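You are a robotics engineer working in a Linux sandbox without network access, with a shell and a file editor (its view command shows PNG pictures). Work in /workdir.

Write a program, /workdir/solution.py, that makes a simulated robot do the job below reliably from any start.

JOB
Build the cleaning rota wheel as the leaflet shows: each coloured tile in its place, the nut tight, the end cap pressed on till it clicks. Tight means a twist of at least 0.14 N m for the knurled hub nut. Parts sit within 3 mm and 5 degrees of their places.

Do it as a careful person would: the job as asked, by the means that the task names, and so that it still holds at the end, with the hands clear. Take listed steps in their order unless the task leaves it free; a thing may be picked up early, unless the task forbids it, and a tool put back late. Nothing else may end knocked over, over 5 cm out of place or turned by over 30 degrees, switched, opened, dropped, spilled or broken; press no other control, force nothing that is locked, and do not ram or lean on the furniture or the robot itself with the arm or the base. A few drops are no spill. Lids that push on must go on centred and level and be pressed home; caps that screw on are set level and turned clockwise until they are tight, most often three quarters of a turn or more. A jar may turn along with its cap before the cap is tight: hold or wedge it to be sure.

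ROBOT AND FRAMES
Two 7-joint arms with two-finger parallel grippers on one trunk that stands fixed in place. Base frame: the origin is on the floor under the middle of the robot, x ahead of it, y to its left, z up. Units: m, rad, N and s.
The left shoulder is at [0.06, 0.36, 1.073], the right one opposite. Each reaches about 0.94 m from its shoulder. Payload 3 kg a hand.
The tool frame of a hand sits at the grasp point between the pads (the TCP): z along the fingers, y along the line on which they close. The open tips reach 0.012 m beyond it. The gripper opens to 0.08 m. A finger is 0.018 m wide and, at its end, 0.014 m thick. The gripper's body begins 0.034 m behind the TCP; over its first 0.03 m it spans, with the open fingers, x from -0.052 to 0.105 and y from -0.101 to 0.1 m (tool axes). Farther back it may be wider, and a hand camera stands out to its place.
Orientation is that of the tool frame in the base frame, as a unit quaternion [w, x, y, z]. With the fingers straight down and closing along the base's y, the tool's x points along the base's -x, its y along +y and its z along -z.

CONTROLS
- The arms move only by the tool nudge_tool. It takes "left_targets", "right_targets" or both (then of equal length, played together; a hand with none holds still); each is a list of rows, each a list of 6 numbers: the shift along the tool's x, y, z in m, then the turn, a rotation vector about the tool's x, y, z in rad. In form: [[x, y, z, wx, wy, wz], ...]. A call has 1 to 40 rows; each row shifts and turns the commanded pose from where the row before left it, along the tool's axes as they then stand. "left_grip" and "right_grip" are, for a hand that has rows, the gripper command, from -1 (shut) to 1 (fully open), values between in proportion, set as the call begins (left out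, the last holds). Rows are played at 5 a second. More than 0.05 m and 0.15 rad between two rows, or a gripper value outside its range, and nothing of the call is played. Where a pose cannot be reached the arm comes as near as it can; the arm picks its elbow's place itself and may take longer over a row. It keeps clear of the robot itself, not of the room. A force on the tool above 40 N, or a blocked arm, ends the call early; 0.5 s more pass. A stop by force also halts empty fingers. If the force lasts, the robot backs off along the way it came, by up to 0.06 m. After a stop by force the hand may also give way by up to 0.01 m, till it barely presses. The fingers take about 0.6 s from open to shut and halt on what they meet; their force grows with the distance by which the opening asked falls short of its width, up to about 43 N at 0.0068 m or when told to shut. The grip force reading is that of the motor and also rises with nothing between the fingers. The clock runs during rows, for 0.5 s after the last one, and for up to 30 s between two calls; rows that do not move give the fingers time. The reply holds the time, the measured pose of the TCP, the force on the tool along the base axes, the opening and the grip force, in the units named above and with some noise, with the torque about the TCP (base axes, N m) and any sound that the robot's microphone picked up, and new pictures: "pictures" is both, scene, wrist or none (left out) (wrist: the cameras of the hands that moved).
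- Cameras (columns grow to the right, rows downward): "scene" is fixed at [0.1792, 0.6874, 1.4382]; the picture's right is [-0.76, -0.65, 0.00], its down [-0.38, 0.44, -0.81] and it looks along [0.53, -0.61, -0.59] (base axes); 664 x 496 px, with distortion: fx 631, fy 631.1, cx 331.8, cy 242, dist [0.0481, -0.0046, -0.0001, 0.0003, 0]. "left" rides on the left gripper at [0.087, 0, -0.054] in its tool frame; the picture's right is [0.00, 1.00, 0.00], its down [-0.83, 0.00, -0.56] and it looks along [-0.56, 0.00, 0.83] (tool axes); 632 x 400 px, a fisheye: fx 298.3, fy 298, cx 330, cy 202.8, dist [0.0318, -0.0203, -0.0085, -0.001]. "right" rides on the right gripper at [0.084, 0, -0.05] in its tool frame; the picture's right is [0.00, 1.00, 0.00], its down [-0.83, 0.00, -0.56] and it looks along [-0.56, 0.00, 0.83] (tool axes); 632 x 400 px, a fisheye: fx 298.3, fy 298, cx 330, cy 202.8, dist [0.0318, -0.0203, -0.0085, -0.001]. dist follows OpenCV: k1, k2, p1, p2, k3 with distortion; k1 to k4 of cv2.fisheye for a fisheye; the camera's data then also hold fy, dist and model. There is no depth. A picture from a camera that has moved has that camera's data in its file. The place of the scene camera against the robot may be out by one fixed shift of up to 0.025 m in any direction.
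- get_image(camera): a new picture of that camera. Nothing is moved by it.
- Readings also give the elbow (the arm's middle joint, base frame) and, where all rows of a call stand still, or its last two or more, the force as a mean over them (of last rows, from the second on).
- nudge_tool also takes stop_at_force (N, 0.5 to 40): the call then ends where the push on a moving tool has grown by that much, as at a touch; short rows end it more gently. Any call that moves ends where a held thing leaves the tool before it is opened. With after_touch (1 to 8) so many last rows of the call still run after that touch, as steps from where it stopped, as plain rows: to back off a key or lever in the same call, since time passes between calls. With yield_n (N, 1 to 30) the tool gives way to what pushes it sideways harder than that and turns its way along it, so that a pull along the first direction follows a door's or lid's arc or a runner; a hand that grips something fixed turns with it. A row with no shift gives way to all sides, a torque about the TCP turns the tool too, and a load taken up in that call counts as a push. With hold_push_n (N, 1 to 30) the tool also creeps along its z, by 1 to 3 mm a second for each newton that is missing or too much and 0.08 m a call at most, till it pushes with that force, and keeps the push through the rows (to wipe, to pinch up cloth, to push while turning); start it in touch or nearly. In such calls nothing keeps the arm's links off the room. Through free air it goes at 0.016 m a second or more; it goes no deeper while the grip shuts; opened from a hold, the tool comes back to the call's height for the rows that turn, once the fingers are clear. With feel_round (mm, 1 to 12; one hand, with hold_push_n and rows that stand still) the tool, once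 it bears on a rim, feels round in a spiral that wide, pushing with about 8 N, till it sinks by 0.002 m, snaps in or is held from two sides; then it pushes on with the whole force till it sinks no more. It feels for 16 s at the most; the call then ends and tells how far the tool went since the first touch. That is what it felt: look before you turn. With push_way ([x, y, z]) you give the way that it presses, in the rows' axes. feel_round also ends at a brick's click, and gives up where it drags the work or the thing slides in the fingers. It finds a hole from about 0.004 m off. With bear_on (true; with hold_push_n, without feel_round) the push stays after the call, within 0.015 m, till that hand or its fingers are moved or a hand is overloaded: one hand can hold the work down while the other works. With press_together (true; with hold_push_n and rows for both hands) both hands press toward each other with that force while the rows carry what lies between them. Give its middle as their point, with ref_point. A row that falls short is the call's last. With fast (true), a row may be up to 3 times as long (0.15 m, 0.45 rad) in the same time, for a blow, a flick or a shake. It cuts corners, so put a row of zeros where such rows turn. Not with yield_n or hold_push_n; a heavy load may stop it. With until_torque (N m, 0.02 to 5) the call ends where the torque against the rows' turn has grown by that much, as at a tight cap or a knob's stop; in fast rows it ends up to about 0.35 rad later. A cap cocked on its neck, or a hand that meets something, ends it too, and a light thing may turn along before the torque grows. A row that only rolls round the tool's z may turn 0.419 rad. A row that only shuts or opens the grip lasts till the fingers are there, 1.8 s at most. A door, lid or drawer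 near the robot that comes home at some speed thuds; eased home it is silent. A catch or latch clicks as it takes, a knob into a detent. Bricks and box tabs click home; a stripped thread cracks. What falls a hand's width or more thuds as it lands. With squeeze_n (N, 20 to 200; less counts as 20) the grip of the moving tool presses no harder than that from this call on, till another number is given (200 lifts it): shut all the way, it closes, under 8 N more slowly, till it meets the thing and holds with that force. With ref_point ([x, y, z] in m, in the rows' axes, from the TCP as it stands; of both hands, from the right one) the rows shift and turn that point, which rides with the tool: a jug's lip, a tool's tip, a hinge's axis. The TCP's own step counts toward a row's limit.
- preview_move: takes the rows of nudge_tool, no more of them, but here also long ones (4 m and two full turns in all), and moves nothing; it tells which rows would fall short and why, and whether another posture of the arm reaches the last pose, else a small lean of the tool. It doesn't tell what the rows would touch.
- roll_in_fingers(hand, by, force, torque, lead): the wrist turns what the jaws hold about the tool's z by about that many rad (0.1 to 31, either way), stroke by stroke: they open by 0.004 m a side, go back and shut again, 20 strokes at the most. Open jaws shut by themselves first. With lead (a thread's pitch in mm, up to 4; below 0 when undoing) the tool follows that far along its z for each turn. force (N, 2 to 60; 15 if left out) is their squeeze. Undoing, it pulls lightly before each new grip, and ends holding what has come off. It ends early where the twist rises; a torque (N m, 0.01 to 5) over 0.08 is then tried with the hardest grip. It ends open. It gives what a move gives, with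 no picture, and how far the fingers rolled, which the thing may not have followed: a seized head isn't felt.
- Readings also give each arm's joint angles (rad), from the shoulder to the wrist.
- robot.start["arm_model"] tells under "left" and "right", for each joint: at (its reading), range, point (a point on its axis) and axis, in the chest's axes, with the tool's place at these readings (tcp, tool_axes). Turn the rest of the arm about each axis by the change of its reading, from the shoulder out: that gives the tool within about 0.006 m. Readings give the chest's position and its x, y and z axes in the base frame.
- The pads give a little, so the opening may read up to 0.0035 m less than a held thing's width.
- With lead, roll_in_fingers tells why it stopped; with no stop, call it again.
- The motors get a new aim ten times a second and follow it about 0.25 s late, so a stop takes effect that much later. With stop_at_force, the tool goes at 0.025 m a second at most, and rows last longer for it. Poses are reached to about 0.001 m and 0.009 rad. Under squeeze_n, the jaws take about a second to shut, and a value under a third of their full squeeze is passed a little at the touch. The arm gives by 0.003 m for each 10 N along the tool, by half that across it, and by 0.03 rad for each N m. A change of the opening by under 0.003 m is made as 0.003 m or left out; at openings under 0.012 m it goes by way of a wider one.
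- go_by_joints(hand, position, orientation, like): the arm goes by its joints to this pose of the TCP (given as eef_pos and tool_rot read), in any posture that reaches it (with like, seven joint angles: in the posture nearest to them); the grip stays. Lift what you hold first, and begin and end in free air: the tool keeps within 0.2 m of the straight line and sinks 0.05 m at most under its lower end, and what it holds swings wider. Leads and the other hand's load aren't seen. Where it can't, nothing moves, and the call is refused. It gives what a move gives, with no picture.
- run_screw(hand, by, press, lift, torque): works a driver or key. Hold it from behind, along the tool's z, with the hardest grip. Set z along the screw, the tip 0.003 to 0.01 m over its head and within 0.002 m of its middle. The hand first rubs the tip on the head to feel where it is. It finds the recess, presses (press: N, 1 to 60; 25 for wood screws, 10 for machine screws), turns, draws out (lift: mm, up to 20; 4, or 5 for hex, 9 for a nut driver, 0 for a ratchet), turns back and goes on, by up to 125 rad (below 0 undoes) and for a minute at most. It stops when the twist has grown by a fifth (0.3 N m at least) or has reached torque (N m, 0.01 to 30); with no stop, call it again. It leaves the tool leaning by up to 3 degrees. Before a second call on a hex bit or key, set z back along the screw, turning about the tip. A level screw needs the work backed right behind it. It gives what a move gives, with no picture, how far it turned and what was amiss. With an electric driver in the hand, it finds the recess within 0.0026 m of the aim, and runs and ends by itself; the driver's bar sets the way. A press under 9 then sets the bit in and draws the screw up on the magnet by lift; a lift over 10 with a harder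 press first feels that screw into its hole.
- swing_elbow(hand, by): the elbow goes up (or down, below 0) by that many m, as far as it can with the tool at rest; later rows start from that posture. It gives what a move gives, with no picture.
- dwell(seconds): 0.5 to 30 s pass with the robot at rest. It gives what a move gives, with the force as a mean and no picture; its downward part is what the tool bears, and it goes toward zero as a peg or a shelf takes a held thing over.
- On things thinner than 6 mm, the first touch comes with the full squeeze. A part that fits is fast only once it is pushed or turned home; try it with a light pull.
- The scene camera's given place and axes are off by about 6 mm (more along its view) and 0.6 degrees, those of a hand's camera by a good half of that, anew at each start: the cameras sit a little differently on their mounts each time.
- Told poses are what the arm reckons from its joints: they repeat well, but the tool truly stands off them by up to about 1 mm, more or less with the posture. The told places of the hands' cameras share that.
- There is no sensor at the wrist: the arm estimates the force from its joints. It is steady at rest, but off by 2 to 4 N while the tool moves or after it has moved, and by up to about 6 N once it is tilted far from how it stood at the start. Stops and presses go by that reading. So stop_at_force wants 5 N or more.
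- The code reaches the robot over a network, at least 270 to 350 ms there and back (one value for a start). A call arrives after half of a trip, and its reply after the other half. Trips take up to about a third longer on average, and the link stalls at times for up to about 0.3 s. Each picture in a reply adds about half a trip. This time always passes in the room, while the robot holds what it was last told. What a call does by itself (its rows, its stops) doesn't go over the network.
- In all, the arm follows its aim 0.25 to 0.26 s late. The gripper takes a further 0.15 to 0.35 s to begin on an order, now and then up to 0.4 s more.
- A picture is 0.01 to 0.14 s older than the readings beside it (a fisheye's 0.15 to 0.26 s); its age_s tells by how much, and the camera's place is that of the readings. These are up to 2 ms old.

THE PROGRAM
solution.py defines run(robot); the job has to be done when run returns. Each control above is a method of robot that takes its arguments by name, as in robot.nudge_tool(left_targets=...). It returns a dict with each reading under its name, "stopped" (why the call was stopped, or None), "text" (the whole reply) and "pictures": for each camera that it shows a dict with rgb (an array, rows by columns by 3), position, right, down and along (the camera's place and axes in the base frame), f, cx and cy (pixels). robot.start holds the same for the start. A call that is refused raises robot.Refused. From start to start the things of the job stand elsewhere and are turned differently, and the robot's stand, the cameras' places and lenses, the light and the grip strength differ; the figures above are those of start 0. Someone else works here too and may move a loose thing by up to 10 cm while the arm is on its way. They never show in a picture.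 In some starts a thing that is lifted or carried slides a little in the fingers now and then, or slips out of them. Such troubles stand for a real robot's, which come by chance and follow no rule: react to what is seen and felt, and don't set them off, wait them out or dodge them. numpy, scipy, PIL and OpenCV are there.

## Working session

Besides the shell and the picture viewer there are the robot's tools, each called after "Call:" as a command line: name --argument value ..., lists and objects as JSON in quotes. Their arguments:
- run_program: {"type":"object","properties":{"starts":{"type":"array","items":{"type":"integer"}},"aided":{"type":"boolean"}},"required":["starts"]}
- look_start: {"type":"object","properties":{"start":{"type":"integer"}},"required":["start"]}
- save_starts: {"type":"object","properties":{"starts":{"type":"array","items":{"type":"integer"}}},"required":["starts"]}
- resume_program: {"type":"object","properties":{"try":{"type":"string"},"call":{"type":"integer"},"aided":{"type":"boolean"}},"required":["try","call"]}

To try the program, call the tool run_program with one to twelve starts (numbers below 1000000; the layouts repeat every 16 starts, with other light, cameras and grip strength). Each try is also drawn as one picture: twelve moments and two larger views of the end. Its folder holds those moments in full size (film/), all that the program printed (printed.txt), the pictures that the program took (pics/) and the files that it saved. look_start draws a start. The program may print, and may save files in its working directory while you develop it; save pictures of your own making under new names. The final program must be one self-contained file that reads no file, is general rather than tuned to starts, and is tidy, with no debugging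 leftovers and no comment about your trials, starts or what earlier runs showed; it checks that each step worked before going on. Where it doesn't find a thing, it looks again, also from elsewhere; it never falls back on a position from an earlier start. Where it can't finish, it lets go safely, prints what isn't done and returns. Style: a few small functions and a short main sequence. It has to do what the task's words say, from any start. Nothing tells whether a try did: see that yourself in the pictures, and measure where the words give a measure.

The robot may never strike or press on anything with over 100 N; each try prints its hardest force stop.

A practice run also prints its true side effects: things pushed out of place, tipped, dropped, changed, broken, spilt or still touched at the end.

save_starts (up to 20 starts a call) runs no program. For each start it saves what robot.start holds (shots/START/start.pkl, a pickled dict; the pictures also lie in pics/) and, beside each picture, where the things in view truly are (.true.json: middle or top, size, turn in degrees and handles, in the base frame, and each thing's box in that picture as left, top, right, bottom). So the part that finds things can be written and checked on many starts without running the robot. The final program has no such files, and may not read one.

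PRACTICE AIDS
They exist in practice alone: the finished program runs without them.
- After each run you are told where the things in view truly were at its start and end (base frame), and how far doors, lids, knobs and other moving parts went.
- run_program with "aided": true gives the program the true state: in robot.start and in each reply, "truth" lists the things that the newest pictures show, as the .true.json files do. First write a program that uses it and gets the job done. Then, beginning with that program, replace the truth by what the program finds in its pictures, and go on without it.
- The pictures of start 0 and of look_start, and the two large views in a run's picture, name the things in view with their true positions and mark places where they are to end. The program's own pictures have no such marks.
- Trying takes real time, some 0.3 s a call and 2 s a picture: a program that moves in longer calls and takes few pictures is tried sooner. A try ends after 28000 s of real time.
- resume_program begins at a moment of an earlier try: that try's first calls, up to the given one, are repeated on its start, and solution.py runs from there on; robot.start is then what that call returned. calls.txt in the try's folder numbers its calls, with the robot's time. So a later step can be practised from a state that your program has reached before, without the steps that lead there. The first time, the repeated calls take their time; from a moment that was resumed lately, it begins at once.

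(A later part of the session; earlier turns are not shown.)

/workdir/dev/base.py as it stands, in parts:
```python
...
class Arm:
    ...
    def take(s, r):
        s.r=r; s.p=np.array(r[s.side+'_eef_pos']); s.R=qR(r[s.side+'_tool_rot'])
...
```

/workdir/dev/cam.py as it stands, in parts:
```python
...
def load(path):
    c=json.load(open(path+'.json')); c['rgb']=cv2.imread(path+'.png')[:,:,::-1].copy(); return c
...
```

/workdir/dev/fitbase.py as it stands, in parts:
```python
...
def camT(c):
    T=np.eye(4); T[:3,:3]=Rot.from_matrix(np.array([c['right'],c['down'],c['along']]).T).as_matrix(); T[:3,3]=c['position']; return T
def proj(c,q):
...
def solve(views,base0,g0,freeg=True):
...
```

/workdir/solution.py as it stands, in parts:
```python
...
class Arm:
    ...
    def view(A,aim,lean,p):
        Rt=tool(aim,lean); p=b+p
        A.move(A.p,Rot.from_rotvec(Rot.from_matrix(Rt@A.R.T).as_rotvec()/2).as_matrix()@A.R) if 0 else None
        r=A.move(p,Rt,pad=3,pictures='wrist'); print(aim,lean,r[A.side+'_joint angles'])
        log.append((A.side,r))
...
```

```bash
cd /workdir; cat > dev/p1_model.py <<'EOF'
"""Builds the cleaning rota wheel as its leaflet shows.

Poses are 4x4 matrices in the robot's base frame. A waypoint is (x, y, z, aim, lean): the fingers
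point down, leaning toward the heading `aim`, with the hand's camera on the upper side.
"""
import itertools

import cv2
import numpy as np
from scipy.optimize import least_squares
from scipy.spatial import ConvexHull
from scipy.spatial.transform import Rotation

DEG = np.pi / 180
TABLE = 0.74                                   # height of the table's top
TABLE_X, TABLE_Y = (0.50, 1.06), (-0.55, 0.62)  # the stretch of it that is searched; a wall bounds the right
PLATE, RIB, THREAD, POST = 0.012, 0.0175, 0.071, 0.101  # heights on the rota base


class Trouble(Exception):
    """A step did not work."""


# ---------------------------------------------------------------- geometry

def frame(shift=(0, 0, 0), turn=(0, 0, 0)):
    pose = np.eye(4)
    pose[:3, :3], pose[:3, 3] = Rotation.from_rotvec(turn).as_matrix(), shift
    return pose


def twist(pose):
    """Shift and rotation vector of a pose."""
    return np.r_[pose[:3, 3], Rotation.from_matrix(pose[:3, :3]).as_rotvec()]


def between(first, second):
    return np.linalg.inv(first) @ second


def moved(pose, points):
    return np.asarray(points) @ pose[:3, :3].T + pose[:3, 3]


def raised(pose, height):
    return frame((0, 0, height)) @ pose


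def heading(pose):
    return np.arctan2(pose[1, 0], pose[0, 0])


def tilt(pose):
    return np.arccos(np.clip(pose[2, 2], -1, 1))


def levelled(pose):
    return frame(pose[:3, 3], (0, 0, heading(pose)))


def toward(angle):
    return np.array([np.cos(angle), np.sin(angle), 0.0])


def wrapped(angle):
    return (angle + np.pi) % (2 * np.pi) - np.pi


def tool_pose(waypoint):
    """The tool's pose at a waypoint, or its poses at an array of them."""
    waypoint = np.asarray(waypoint, float)
    turn = Rotation.from_euler("ZY", waypoint[..., 3:].reshape(-1, 2) * (1, -1)).as_matrix()
    pose = np.tile(np.eye(4), (len(turn), 1, 1))
    pose[:, :3, :3], pose[:, :3, 3] = turn * (1, -1, -1), waypoint[..., :3].reshape(-1, 3)
    return pose.reshape(waypoint.shape[:-1] + (4, 4))


def filled_in(route, step=0.02, turn=0.1):
    """The waypoints of a route, with more between them."""
    points = [np.asarray(route[0], float)]
    for start, end in zip(route, route[1:]):
        change = np.subtract(end, start)
        count = max(np.linalg.norm(change[:3]) / step, np.abs(change[3:]).sum() / turn, 1)
        points.extend(np.linspace(start, end, int(np.ceil(count)) + 1)[1:])
    return np.array(points)


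def circle(radius, count=36):
    return np.array([radius * toward(a)[:2] for a in np.arange(count) * 2 * np.pi / count])


def rectangle(x0, x1, y0, y1):
    return np.array([(x0, y0), (x1, y0), (x1, y1), (x0, y1)])


def at_height(outline, z):
    return np.c_[outline, np.full(len(outline), z)]


def prism(outline, low, high):
    """A convex solid, as the planes that bound it."""
    hull = ConvexHull(np.r_[at_height(outline, low), at_height(outline, high)])
    return np.unique(hull.equations.round(7), axis=0)


def placed(pose, solids):
    return [planes @ np.linalg.inv(pose) for planes in solids]


def distance(solids, points):
    """About how far each point lies outside the solids."""
    return np.min([(points @ planes[:, :3].T + planes[:, 3]).max(1) for planes in solids], axis=0)


def hidden(eye, points, solids, margin):
    """Which points a solid covers, seen from the eye."""
    covered = np.zeros(len(points), bool)
    for planes in solids:
        near = planes[:, :3] @ eye + planes[:, 3] - margin
        far = points @ planes[:, :3].T + planes[:, 3] - margin
        crossing = near / (near - far + 1e-12)
        enters = np.where(near > far, crossing, 0).max(1).clip(0)
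        leaves = np.where(near < far, crossing, 1).min(1).clip(None, 1)
        covered |= enters < leaves
    return covered


def rim(outline, z, spacing, inward=False):
    """Points along the edge of a level face, each with the way that leads off the face."""
    rows = []
    for start, end in zip(outline, np.roll(outline, -1, axis=0)):
        length = np.linalg.norm(end - start)
        out = (end - start)[::-1] * (1, -1) / length * (-1 if inward else 1)
        count = max(1, int(length / spacing))
        rows += [(*(start + (end - start) * (i + 0.5) / count), z, *out, 0) for i in range(count)]
    return np.array(rows)


def surface(outline, z, spacing=0.005):
    """Points all over a level face."""
    low, high = outline.min(0), outline.max(0)
    grid = at_height(np.mgrid[low[0]:high[0]:spacing, low[1]:high[1]:spacing].reshape(2, -1).T, z)
    return np.r_[grid[distance([prism(outline, z - 1, z + 1)], grid) < 0], rim(outline, z, spacing / 2)[:, :3]]


def hand_solids(opening):
    """Fingers, palm, wrist, the block on the hand's back and the camera, in the tool frame."""
    half = opening / 2
    solids = [prism(rectangle(-0.021, 0.021, -0.101, 0.101), -0.06, -0.034),
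              prism(rectangle(-0.030, 0.030, -0.104, 0.104), -0.12, -0.06),
              prism(rectangle(-0.052, 0, -0.018, 0.018), -0.08, -0.045),
              prism(circle(0.06, 8), -0.2, -0.105)]
    for side in (-1, 1):
        solids += [prism(rectangle(-0.009, 0.009, side * half, side * (half + 0.014)), -0.034, 0.012),
                   prism(rectangle(-0.011, 0.011, side * half, side * (half + 0.026)), -0.034, -0.012)]
    return solids + [prism(rectangle(0, 0.07, -0.008, 0.008), -0.096, -0.07),
                     prism(rectangle(0.068, 0.106, -0.017, 0.017), -0.085, -0.046)]


# ---------------------------------------------------------------- the kit

class Part:
    """A part of the kit. Its frame lies in the middle of its underside; `seat` is its place on the base."""

    def __init__(self, name, colour, tiers, seat, bore=0.0):
        self.name, self.colour, self.seat, self.bore = name, colour, seat, bore
        self.outline, self.face = tiers[0]
        self.height = tiers[-1][1]
        self.grip_depth = self.height - (tiers[0][1] if len(tiers) > 1 else 0)
        self.width = np.ptp(tiers[-1][0][:, 0])
        self.solids = [prism(outline, 0, top) for outline, top in tiers]
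        self.points = np.vstack([surface(outline, top) for outline, top in tiers])
        self.edges = rim(self.outline, self.face, 0.003)
        if bore:
            self.edges = np.r_[self.edges, rim(circle(bore, 16), self.height, 1, inward=True)]
        self.pose, self.done = None, False


def make_tile(name, colour, bearing):
    outline = np.array([(-0.022, -0.0321), (0.022, -0.0575), (0.022, 0.0575), (-0.022, 0.0321)])
    seat = frame(0.08225 * toward(bearing * DEG) + (0, 0, PLATE), (0, 0, bearing * DEG))
    return Part(name + " tile", colour, [(outline, 0.016)], seat)


def make_ring(name, colour, tiers, seat, bore=0.00435):
    return Part(name, colour, [(circle(radius), top) for radius, top in tiers], frame((0, 0, seat)), bore)


def make_base():
    """The base's frame lies under its post, with x leading away from the label."""
    plate, label = rectangle(-0.138, 0.114, -0.13, 0.13), rectangle(-0.135, -0.115, -0.121, 0.121)
    base = Part("base", (38, 9, 0.25), [(plate, PLATE)], np.eye(4))
    hexagon = circle(1 / np.cos(30 * DEG), 6)[::-1, ::-1]
    edges = [rim(plate, PLATE, 0.008), rim(label, PLATE, 0.008, inward=True)]
    edges[0] = edges[0][(edges[0][:, 3] < 0.5) | (np.abs(edges[0][:, 1]) > 0.07)]
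    for apothem, inward in (0.0558, True), (0.0595, False), (0.105, True), (0.1086, False):
        edges.append(rim(hexagon * apothem, RIB, 0.008, inward))
    spoke = rim(rectangle(0.073, 0.12, -0.0013, 0.0013), RIB, 0.008)
    spoke = spoke[spoke[:, 3] == 0]
    for bearing in np.arange(30, 360, 60) * DEG:
        edges.append(moved(frame(turn=(0, 0, bearing)), spoke.reshape(-1, 3)).reshape(-1, 6))
    base.edges = np.vstack(edges)
    ribs = base.edges[base.edges[:, 2] > PLATE, :3]
    post = [at_height(circle(0.004, 6), z) for z in np.linspace(PLATE, POST, 20)]
    base.points = np.vstack([base.points, ribs, *post])
    base.solids.append(prism(circle(0.004, 8), 0, POST))
    base.ring = hexagon * 0.1086
    return base


def make_kit():
    """The parts in the leaflet's order. A colour is (hue, its spread, least saturation), white or black."""
    return dict(
        red=make_tile("red", (4, 12, 0.3), 180),
        yellow=make_tile("yellow", (56, 12, 0.45), 240),
        blue=make_tile("blue", (221, 20, 0.35), 300),
        purple=make_tile("purple", (282, 22, 0.25), 120),
        green=make_tile("green", (123, 22, 0.25), 60),
        orange=make_tile("orange", (28, 11, 0.68), 0),
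        spacer=make_ring("spacer bush", "white", [(0.019, 0.018)], PLATE),
        wheel=make_ring("room number wheel", "white", [(0.066, 0.005), (0.0175, 0.019)], 0.030),
        disc=make_ring("week disc", (175, 18, 0.35), [(0.027, 0.012)], 0.049),
        collar=make_ring("brass collar", (42, 12, 0.58), [(0.013, 0.010)], 0.061),
        nut=make_ring("hub nut", "black", [(0.0157, 0.016)], THREAD),
        cap=make_ring("end cap", (4, 12, 0.3), [(0.009, 0.0155)], 0.087, bore=0))


EOF
cat > dev/p2_vision.py <<'EOF'
# ---------------------------------------------------------------- seeing

class View:
    """A picture from a hand's camera."""

    def __init__(self, picture, arm):
        self.picture, self.arm, self.tool = picture, arm, arm.pose
        self.rgb = picture["rgb"].astype(np.float32)
        axes = Rotation.from_matrix(np.array([picture[axis] for axis in ("right", "down", "along")]).T)
        self.told = frame(picture["position"], axes.as_rotvec())
        self.hand = placed(arm.pose, hand_solids(arm.opening)[:-2])

    @property
    def camera(self):
        return self.told @ self.arm.mount_error

    def pixels(self, points):
        lens, seen = self.picture, moved(np.linalg.inv(self.camera), points)
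        across = np.hypot(seen[..., 0], seen[..., 1]) + 1e-12
        angle = np.arctan2(across, seen[..., 2]).clip(0, 1.3)
        scale = angle * np.polyval([*lens["dist"][::-1], 1], angle ** 2) / across
        return seen[..., :2] * scale[..., None] * (lens["f"], lens["fy"]) + (lens["cx"], lens["cy"])

    def colours(self, pixels):
        pixels = np.atleast_2d(pixels).astype(np.float32)
        return cv2.remap(self.rgb, pixels[..., 0], pixels[..., 1], cv2.INTER_CUBIC)

    def shows(self, points, solids=()):
        """Which points lie in the picture, and not behind the hand or one of the solids."""
        pixels, eye = self.pixels(points), self.camera[:3, 3]
        shown = np.all((pixels > 4) & (pixels < np.subtract(self.rgb.shape[1::-1], 5)), axis=1)
        shown &= np.linalg.norm(pixels - (self.picture["cx"], self.picture["cy"]), axis=1) < 1.04 * self.picture["f"]
        shown[shown] = ~hidden(eye, points[shown], [*self.hand, *solids], 0.0015)
        return shown


def table_grid(z, step):
    x, y = np.mgrid[TABLE_X[0]:TABLE_X[1]:step, TABLE_Y[0]:TABLE_Y[1]:step]
    return np.dstack([x, y, np.full_like(x, z)])


def table_grey(view):
    points = table_grid(TABLE, 0.01)[:38].reshape(-1, 3)
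    colours = view.colours(view.pixels(points[view.shows(points)])[None])[0]
    return np.median(colours[np.argsort(np.ptp(colours, axis=1) / (colours.max(1) + 1))[:len(colours) // 2]], axis=0)


def likeness(view, grid, colour):
    """How well the picture has a colour, from 0 to 1, at the points of a level grid."""
    balanced = (view.colours(view.pixels(grid)).clip(1) / table_grey(view)).astype(np.float32)
    hue, saturation, value = cv2.split(cv2.cvtColor(cv2.blur(balanced, (2, 2), anchor=(0, 0)), cv2.COLOR_RGB2HSV))
    if colour == "white":
        return ((value - 1.2) / 0.5).clip(0, 1) * ((0.3 - saturation) / 0.1).clip(0, 1)
    if colour == "black":
        size = int(0.05 / (grid[1, 0, 0] - grid[0, 0, 0]))
        around = cv2.morphologyEx(value, cv2.MORPH_CLOSE, np.ones((size, size)))
        return ((0.7 - value / around) / 0.2).clip(0, 1) * ((0.7 - value) / 0.2).clip(0, 1)
    middle, spread, least = colour
    off = np.abs((hue - middle + 180) % 360 - 180) / spread
    return ((1.3 - off) / 0.5).clip(0, 1) * ((saturation - least) / 0.1 + 0.5).clip(0, 1) * (value > 0.35)


def stencil(part, turn, step):
    """Masks of a part's face and of a band round it, as they lie in a grid."""
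    reach = int((np.linalg.norm(part.outline, axis=1).max() + 0.012) / step)
    cells = np.mgrid[-reach:reach + 1, -reach:reach + 1].reshape(2, -1).T * step
    local = moved(frame(turn=(0, 0, -turn)), at_height(cells, 0))
    outside = distance([prism(part.outline, -1, 1)], local)
    face, band = outside < -0.001, (outside > 0.003) & (outside < 0.011)
    if part.name == "base":
        face &= (distance([prism(part.ring, -1, 1)], local) > 0) & (local[:, 0] > -0.114)
    return [(mask / mask.sum()).reshape(2 * reach + 1, -1).astype(np.float32) for mask in (face, band)]


def guesses(view, part, solids, rest=TABLE):
    """The likeliest poses of a part that lies flat at the height `rest`, from its colour and outline."""
    step = 0.003 if part.name == "base" else 0.002
    grid = table_grid(rest + part.face * (1 if part.colour == "white" else 0.6), step)
    shown = view.shows(grid.reshape(-1, 3), solids).reshape(grid.shape[:2]).astype(np.float32)
    alike = (likeness(view, grid, part.colour) * shown).astype(np.float32)
    turns = [0] if len(part.outline) > 4 else range(-42, 43, 3) if part.name == "base" else range(0, 360, 8)
    scores = []
    for turn in turns:
        face, band = stencil(part, turn * DEG, step)
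        inside, outside, seen = (cv2.filter2D(image, -1, mask, borderType=cv2.BORDER_CONSTANT)
                                 for image, mask in ((alike, face), (alike, band), (shown, face)))
        scores.append(inside / seen.clip(0.85) - outside)
    best, turn = np.max(scores, axis=0), np.take(turns, np.argmax(scores, axis=0))
    for _ in range(3):
        cell = np.unravel_index(best.argmax(), best.shape)
        if best[cell] < 0.3:
            return
        yield frame((*grid[cell][:2], rest), (0, 0, turn[cell] * DEG))
        best[np.linalg.norm(grid - grid[cell], axis=2) < 0.02] = 0


def find_edges(view, edges, pose, inside, reach):
    """Seeks the picture's edges up to `reach` pixels across the expected ones, leaving the colour `inside`."""
    points, out = edges[:, :3], edges[:, 3:]
    pixels = view.pixels(moved(pose, points))
    along = view.pixels(moved(pose, points + 1e-4 * np.cross((0, 0, 1), out))) - pixels
    along /= np.linalg.norm(along, axis=1, keepdims=True)
    across = along[:, ::-1] * (1, -1)
    across *= np.sign(np.sum(across * (view.pixels(moved(pose, points + 1e-4 * out)) - pixels), axis=1))[:, None]
    offsets = np.arange(-round(reach) - 2.5, round(reach) + 2.6, 0.5)
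    line = pixels[:, None] + offsets[:, None] * across[:, None]
    colours = np.mean([view.colours(line + side * along[:, None]) for side in (-1.5, -0.5, 0.5, 1.5)], axis=0)
    slope = colours[:, 5:-3] - colours[:, 3:-5]
    if inside is None:
        strength, weight = -slope @ (0.6, 0.4, 0), 1
    else:
        unlike = np.linalg.norm(colours - inside, axis=2) / (np.linalg.norm(inside) + 20)
        strength = np.linalg.norm(slope, axis=2)
        weight = np.exp(-(unlike[:, :-8] / 0.35) ** 2) * (unlike[:, 8:] > unlike[:, :-8])
    peak = (strength >= np.roll(strength, 1, axis=1)) & (strength > np.roll(strength, -1, axis=1))
    score = (strength * weight * peak * np.exp(-0.5 * (offsets[4:-4] / reach) ** 2))[:, 1:-1]
    row, best = np.arange(len(edges)), score.argmax(1) + 1
    before, top, after = (strength[row, best + shift] for shift in (-1, 0, 1))
    offset = offsets[4 + best] + 0.25 * (before - after) / np.minimum(before - 2 * top + after, -1e-6)
    return pixels + offset[:, None] * across, across, score.max(1) > 4


def fit(view, part, start, spread, solids=(), about=None, search=0.006):
    """Refines a part's pose on its edges. `spread` tells how far it may be off, along and about the axes of
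    the frame `about` (its own if none). Returns the pose and the share of its edges that bear it out."""
    about = start if about is None else about
    local, spread, state = between(about, start), np.r_[spread, 0.2], np.zeros(7)

    def pose_at(values):
        return about @ frame(values[:3], values[3:6]) @ local

    first = np.clip(search * view.picture["f"] / np.linalg.norm(view.camera[:3, 3] - start[:3, 3]), 3, 16)
    for reach in first, first * 0.7, max(first * 0.4, 2.5), 2, 2:
        pose = pose_at(state)
        edges = part.edges[view.shows(moved(pose, part.edges[:, :3]), solids)]
        if part.name == "base" and reach > 5:
            edges = edges[edges[:, 2] < RIB]
        if len(edges) < 12:
            return start, 0.0
        within = view.pixels(moved(pose, edges[:, :3] - 0.003 * edges[:, 3:]))
        inside = None if part.name == "base" else np.median(view.colours(within[None])[0], axis=0)
        pixels, across, found = find_edges(view, edges, pose, inside, reach)

        def misses(values):
            return np.sum((view.pixels(moved(pose_at(values), edges[:, :3])) - pixels) * across, axis=1) + values[6]

        slopes = np.array([misses(state + nudge) - misses(state) for nudge in np.diag(spread) * 1e-3]).T * 1e3
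        for scale in np.array([0.6, 0.3, 0.2, 0.15]) * reach:
            miss = misses(state)
            weight = found / (scale ** 2 + miss ** 2) * 0.5
            normal = slopes.T @ (slopes * weight[:, None]) + np.eye(7)
            state = state - spread * np.linalg.solve(normal, slopes.T @ (miss * weight) + state / spread)
    share = np.sum(found & (np.abs(misses(state)) < 0.7)) / max(len(edges), min(0.4 * len(part.edges), 80))
    return pose_at(state), share


ON_TABLE = (0.006, 0.006, 0.0004, 0.002, 0.002, 0.1)
ANYHOW = (0.006, 0.006, 0.006, 0.05, 0.05, 0.1)
IN_HAND = (0.004, 0.001, 0.002, 0.01, 0.03, 0.02)


def search(view, part, solids, spread=ON_TABLE, rest=TABLE):
    """The best fit of a part anywhere in a picture."""
    fits = [fit(view, part, guess, spread, solids) for guess in guesses(view, part, solids, rest)]
    return max(fits, key=lambda result: result[1], default=(None, 0.0))


def print_turn(view, part):
    """How far the print on the wheel or the week disc is turned against the part's frame."""
    angles = np.arange(360) * DEG
    wheel = part.width < 0.04

    def marks(radii):
        rings = np.array([at_height(circle(radius, 360), part.face) for radius in radii])
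        shade = view.colours(view.pixels(moved(part.pose, rings))) @ (0.7, 0.3, 0)
        ground = np.median([np.roll(shade, shift, axis=1) for shift in range(-40, 41, 4)], axis=0)
        contrast = ((shade - ground) / ground * (-1 if wheel else 1) - 0.12).clip(0, 0.5)
        shown = view.shows(moved(part.pose, rings).reshape(-1, 3)).reshape(shade.shape)
        return (contrast * shown).mean(0)

    if not wheel:
        nearly = np.angle(marks(np.linspace(0.019, 0.025, 7)) @ np.exp(4j * angles)) / 4
        return (nearly + heading(part.pose) + 45 * DEG) % (90 * DEG) - 45 * DEG - heading(part.pose)
    spokes = marks(np.r_[0.028:0.034:0.001, 0.06:0.064:0.001]).reshape(6, 60).sum(0)
    first = int(np.argmax(spokes + np.roll(spokes, 1) + np.roll(spokes, -1)))
    ink = np.roll(marks(np.linspace(0.036, 0.058, 23)), -first).reshape(6, 60)[:, 8:-8].sum(1)
    return (first + 30 + 60 * np.argmin(ink) - 180) * DEG


def find_leaflet(view):
    """The leaflet's front edge: the near side of the largest white patch."""
    grid = table_grid(TABLE, 0.004)
    shown = view.shows(grid.reshape(-1, 3)).reshape(grid.shape[:2])
    white = ((likeness(view, grid, "white") > 0.5) & shown).astype(np.uint8)
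    count, labels, stats, _ = cv2.connectedComponentsWithStats(white)
    for label in sorted(range(1, count), key=lambda i: -stats[i, cv2.CC_STAT_WIDTH])[:1]:
        if stats[label, cv2.CC_STAT_WIDTH] * 0.004 > 0.2:
            patch = labels == label
            columns = np.flatnonzero(patch.any(0))
            return grid[patch.argmax(0)[columns], columns]
    return None


EOF
cat > dev/t_find.py <<'EOF'
import sys,pickle,json,time,types
exec(open('dev/p1_model.py').read()+open('dev/p2_vision.py').read())
np.set_printoptions(precision=1,suppress=True,linewidth=200)
def mk(r,side,err=np.eye(4)):
    q=r[side+'_tool_rot']
    arm=types.SimpleNamespace(pose=frame(r[side+'_eef_pos'],Rotation.from_quat([*q[1:],q[0]]).as_rotvec()),opening=r[side+'_opening'],mount_error=err)
    return View(r['pictures'][side],arm)
NAME=dict(room='wheel',week='disc',brass='collar',knurled='nut',end='cap',rota='base')
if __name__=='__main__':
  kit=make_kit(); kit['base']=make_base()
  for i in range(16):
    st=pickle.load(open(f'shots/{i}/start.pkl','rb'))
    T={NAME.get(t['name'].split()[0],t['name'].split()[0]):t for t in json.load(open(f'shots/{i}/pics/000_scene.true.json'))['things']}
    t0=time.time()
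    for side,names in(('left',['base','red','green','wheel','collar']),('right',['blue','purple','orange','spacer','disc','nut','cap'])):
        v=mk(st,side); line=f'{i:2d} '
        e=find_leaflet(v)
        for n in names:
            p,s=search(v,kit[n],[],ANYHOW if n=='base' else ON_TABLE)
            if p is None: line+=f'{n}:none  '; continue
            c=moved(p,[-0.012,0,0]) if n=='base' else p[:3,3]
            line+=f'{n}:{s:.2f} {np.linalg.norm(c[:2]-T[n]["centre"][:2])*1e3:.0f}'+(f' {wrapped(heading(p)-(T[n]["yaw"]+(90 if n=="base" else -90))*DEG)/DEG:.0f}d' if len(kit[n].outline)==4 else '')+'  '
        print(line,None if e is None else (round(e[:,0].min(),3),len(e)),'%.1fs'%(time.time()-t0))
EOF
python3 dev/t_find.py
```

```text
 0 base:0.93 7 0d  red:0.99 8 0d  green:0.99 7 -0d  wheel:1.00 9  collar:1.00 9   (np.float64(0.92), 129) 3.6s
 0 blue:0.97 11 0d  purple:0.99 10 -0d  orange:0.99 13 -0d  spacer:0.50 226  disc:0.81 11  nut:0.40 433  cap:1.00 6   (np.float64(0.908), 92) 7.9s
 1 base:0.91 5 -0d  red:0.99 7 1d  green:0.98 6 0d  wheel:1.00 10  collar:1.00 9   (np.float64(0.92), 73) 3.6s
 1 blue:0.99 0 -1d  purple:0.99 2 -1d  orange:1.00 2 0d  spacer:1.00 2  disc:0.81 1  nut:0.88 1  cap:0.92 3   (np.float64(0.904), 54) 8.4s
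 2 base:0.90 3 -0d  red:0.99 4 -1d  green:0.99 3 -0d  wheel:1.00 5  collar:1.00 4   (np.float64(0.948), 72) 4.1s
 2 blue:1.00 3 0d  purple:1.00 3 0d  orange:1.00 2 -0d  spacer:0.38 164  disc:0.69 2  nut:0.85 3  cap:1.00 3   (np.float64(0.94), 55) 8.8s
 3 base:0.94 3 0d  red:1.00 2 0d  green:1.00 2 0d  wheel:0.95 1  collar:1.00 1   (np.float64(0.92), 128) 3.7s
 3 blue:0.99 2 0d  purple:0.98 3 -0d  orange:1.00 1 1d  spacer:1.00 2  disc:0.77 1  nut:0.83 1  cap:0.94 2   None 8.7s
 4 base:0.90 1 -0d  red:1.00 3 -0d  green:0.99 4 -1d  wheel:0.98 4  collar:1.00 3   (np.float64(0.92), 127) 3.5s
 4 blue:0.99 5 0d  purple:0.99 5 -0d  orange:1.00 7 -0d  spacer:1.00 7  disc:0.94 7  nut:0.92 8  cap:1.00 7   None 8.2s
 5 base:0.84 6 -0d  red:0.99 7 1d  green:0.98 7 0d  wheel:0.26 471  collar:0.81 7   (np.float64(0.956), 115) 3.7s
 5 blue:1.00 11 0d  purple:1.00 11 0d  orange:1.00 10 0d  spacer:1.00 11  disc:0.85 10  nut:0.88 9  cap:0.86 9   (np.float64(0.952), 60) 8.5s
 6 base:0.49 10 1d  red:0.22 8 2d  green:0.99 4 0d  wheel:0.98 7  collar:1.00 6   (np.float64(0.94), 80) 4.1s
 6 blue:1.00 2 -0d  purple:1.00 2 0d  orange:1.00 3 -1d  spacer:0.26 144  disc:0.81 4  nut:0.92 4  cap:1.00 3   (np.float64(0.948), 54) 8.7s
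 7 base:0.83 5 -1d  red:0.98 6 -1d  green:0.98 5 -1d  wheel:0.99 9  collar:0.98 7   None 3.6s
 7 blue:0.99 3 -1d  purple:0.99 3 0d  orange:1.00 5 -0d  spacer:1.00 7  disc:0.79 6  nut:0.90 3  cap:0.97 3   (np.float64(0.9), 70) 8.1s
 8 base:0.83 2 -0d  red:0.99 1 -0d  green:1.00 1 -0d  wheel:1.00 2  collar:1.00 1   (np.float64(0.964), 53) 3.6s
 8 blue:0.98 4 -0d  purple:0.99 3 -0d  orange:1.00 4 0d  spacer:1.00 4  disc:0.71 5  nut:0.88 6  cap:0.86 5   None 8.3s
 9 base:0.93 4 0d  red:1.00 5 0d  green:0.99 4 -0d  wheel:0.96 8  collar:1.00 6   (np.float64(0.912), 130) 3.6s
 9 blue:1.00 5 0d  purple:1.00 7 0d  orange:1.00 6 1d  spacer:0.61 263  disc:0.85 5  nut:0.94 5  cap:1.00 6   (np.float64(0.92), 92) 8.1s
10 base:0.61 5 0d  red:0.40 35 -119d  green:0.97 6 -0d  wheel:0.27 424  collar:1.00 7   (np.float64(0.936), 116) 3.6s
10 blue:0.99 7 -0d  purple:0.99 3 -0d  orange:0.99 9 0d  spacer:0.96 13  disc:0.79 10  nut:0.87 8  cap:1.00 5   None 8.1s
11 base:0.79 8 0d  red:0.96 8 -1d  green:0.98 8 0d  wheel:0.16 458  collar:0.98 7   (np.float64(0.948), 85) 3.6s
11 blue:0.98 4 -0d  purple:0.99 4 -1d  orange:1.00 4 -0d  spacer:1.00 5  disc:0.98 5  nut:0.87 4  cap:0.94 3   (np.float64(0.568), 83) 8.2s
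12 base:0.65 6 -0d  red:0.38 30 122d  green:0.96 11 -0d  wheel:0.28 578  collar:0.69 16   (np.float64(0.928), 86) 3.7s
12 blue:0.99 3 1d  purple:0.99 2 0d  orange:1.00 6 0d  spacer:1.00 7  disc:0.88 8  nut:0.88 6  cap:1.00 1   (np.float64(0.948), 65) 8.0s
13 base:0.91 2 1d  red:0.99 4 0d  green:0.99 3 -0d  wheel:1.00 6  collar:1.00 3   (np.float64(0.98), 83) 3.8s
13 blue:0.98 10 -0d  purple:0.99 8 0d  orange:0.99 11 1d  spacer:0.37 260  disc:0.75 10  nut:0.88 8  cap:0.97 6   (np.float64(0.508), 69) 9.0s
14 base:0.77 6 0d  red:0.99 5 1d  green:0.97 6 0d  wheel:0.96 6  collar:0.98 4   (np.float64(0.896), 79) 4.1s
14 blue:1.00 9 0d  purple:1.00 9 0d  orange:1.00 9 1d  spacer:1.00 8  disc:0.77 9  nut:0.92 8  cap:1.00 9   (np.float64(0.888), 119) 9.0s
15 base:0.89 4 -0d  red:0.99 5 0d  green:1.00 5 -0d  wheel:1.00 7  collar:1.00 6   (np.float64(0.924), 93) 3.9s
15 blue:0.99 1 -0d  purple:1.00 1 -0d  orange:1.00 2 0d  spacer:1.00 3  disc:0.83 3  nut:0.92 3  cap:0.83 1   (np.float64(0.876), 110) 8.7s
```

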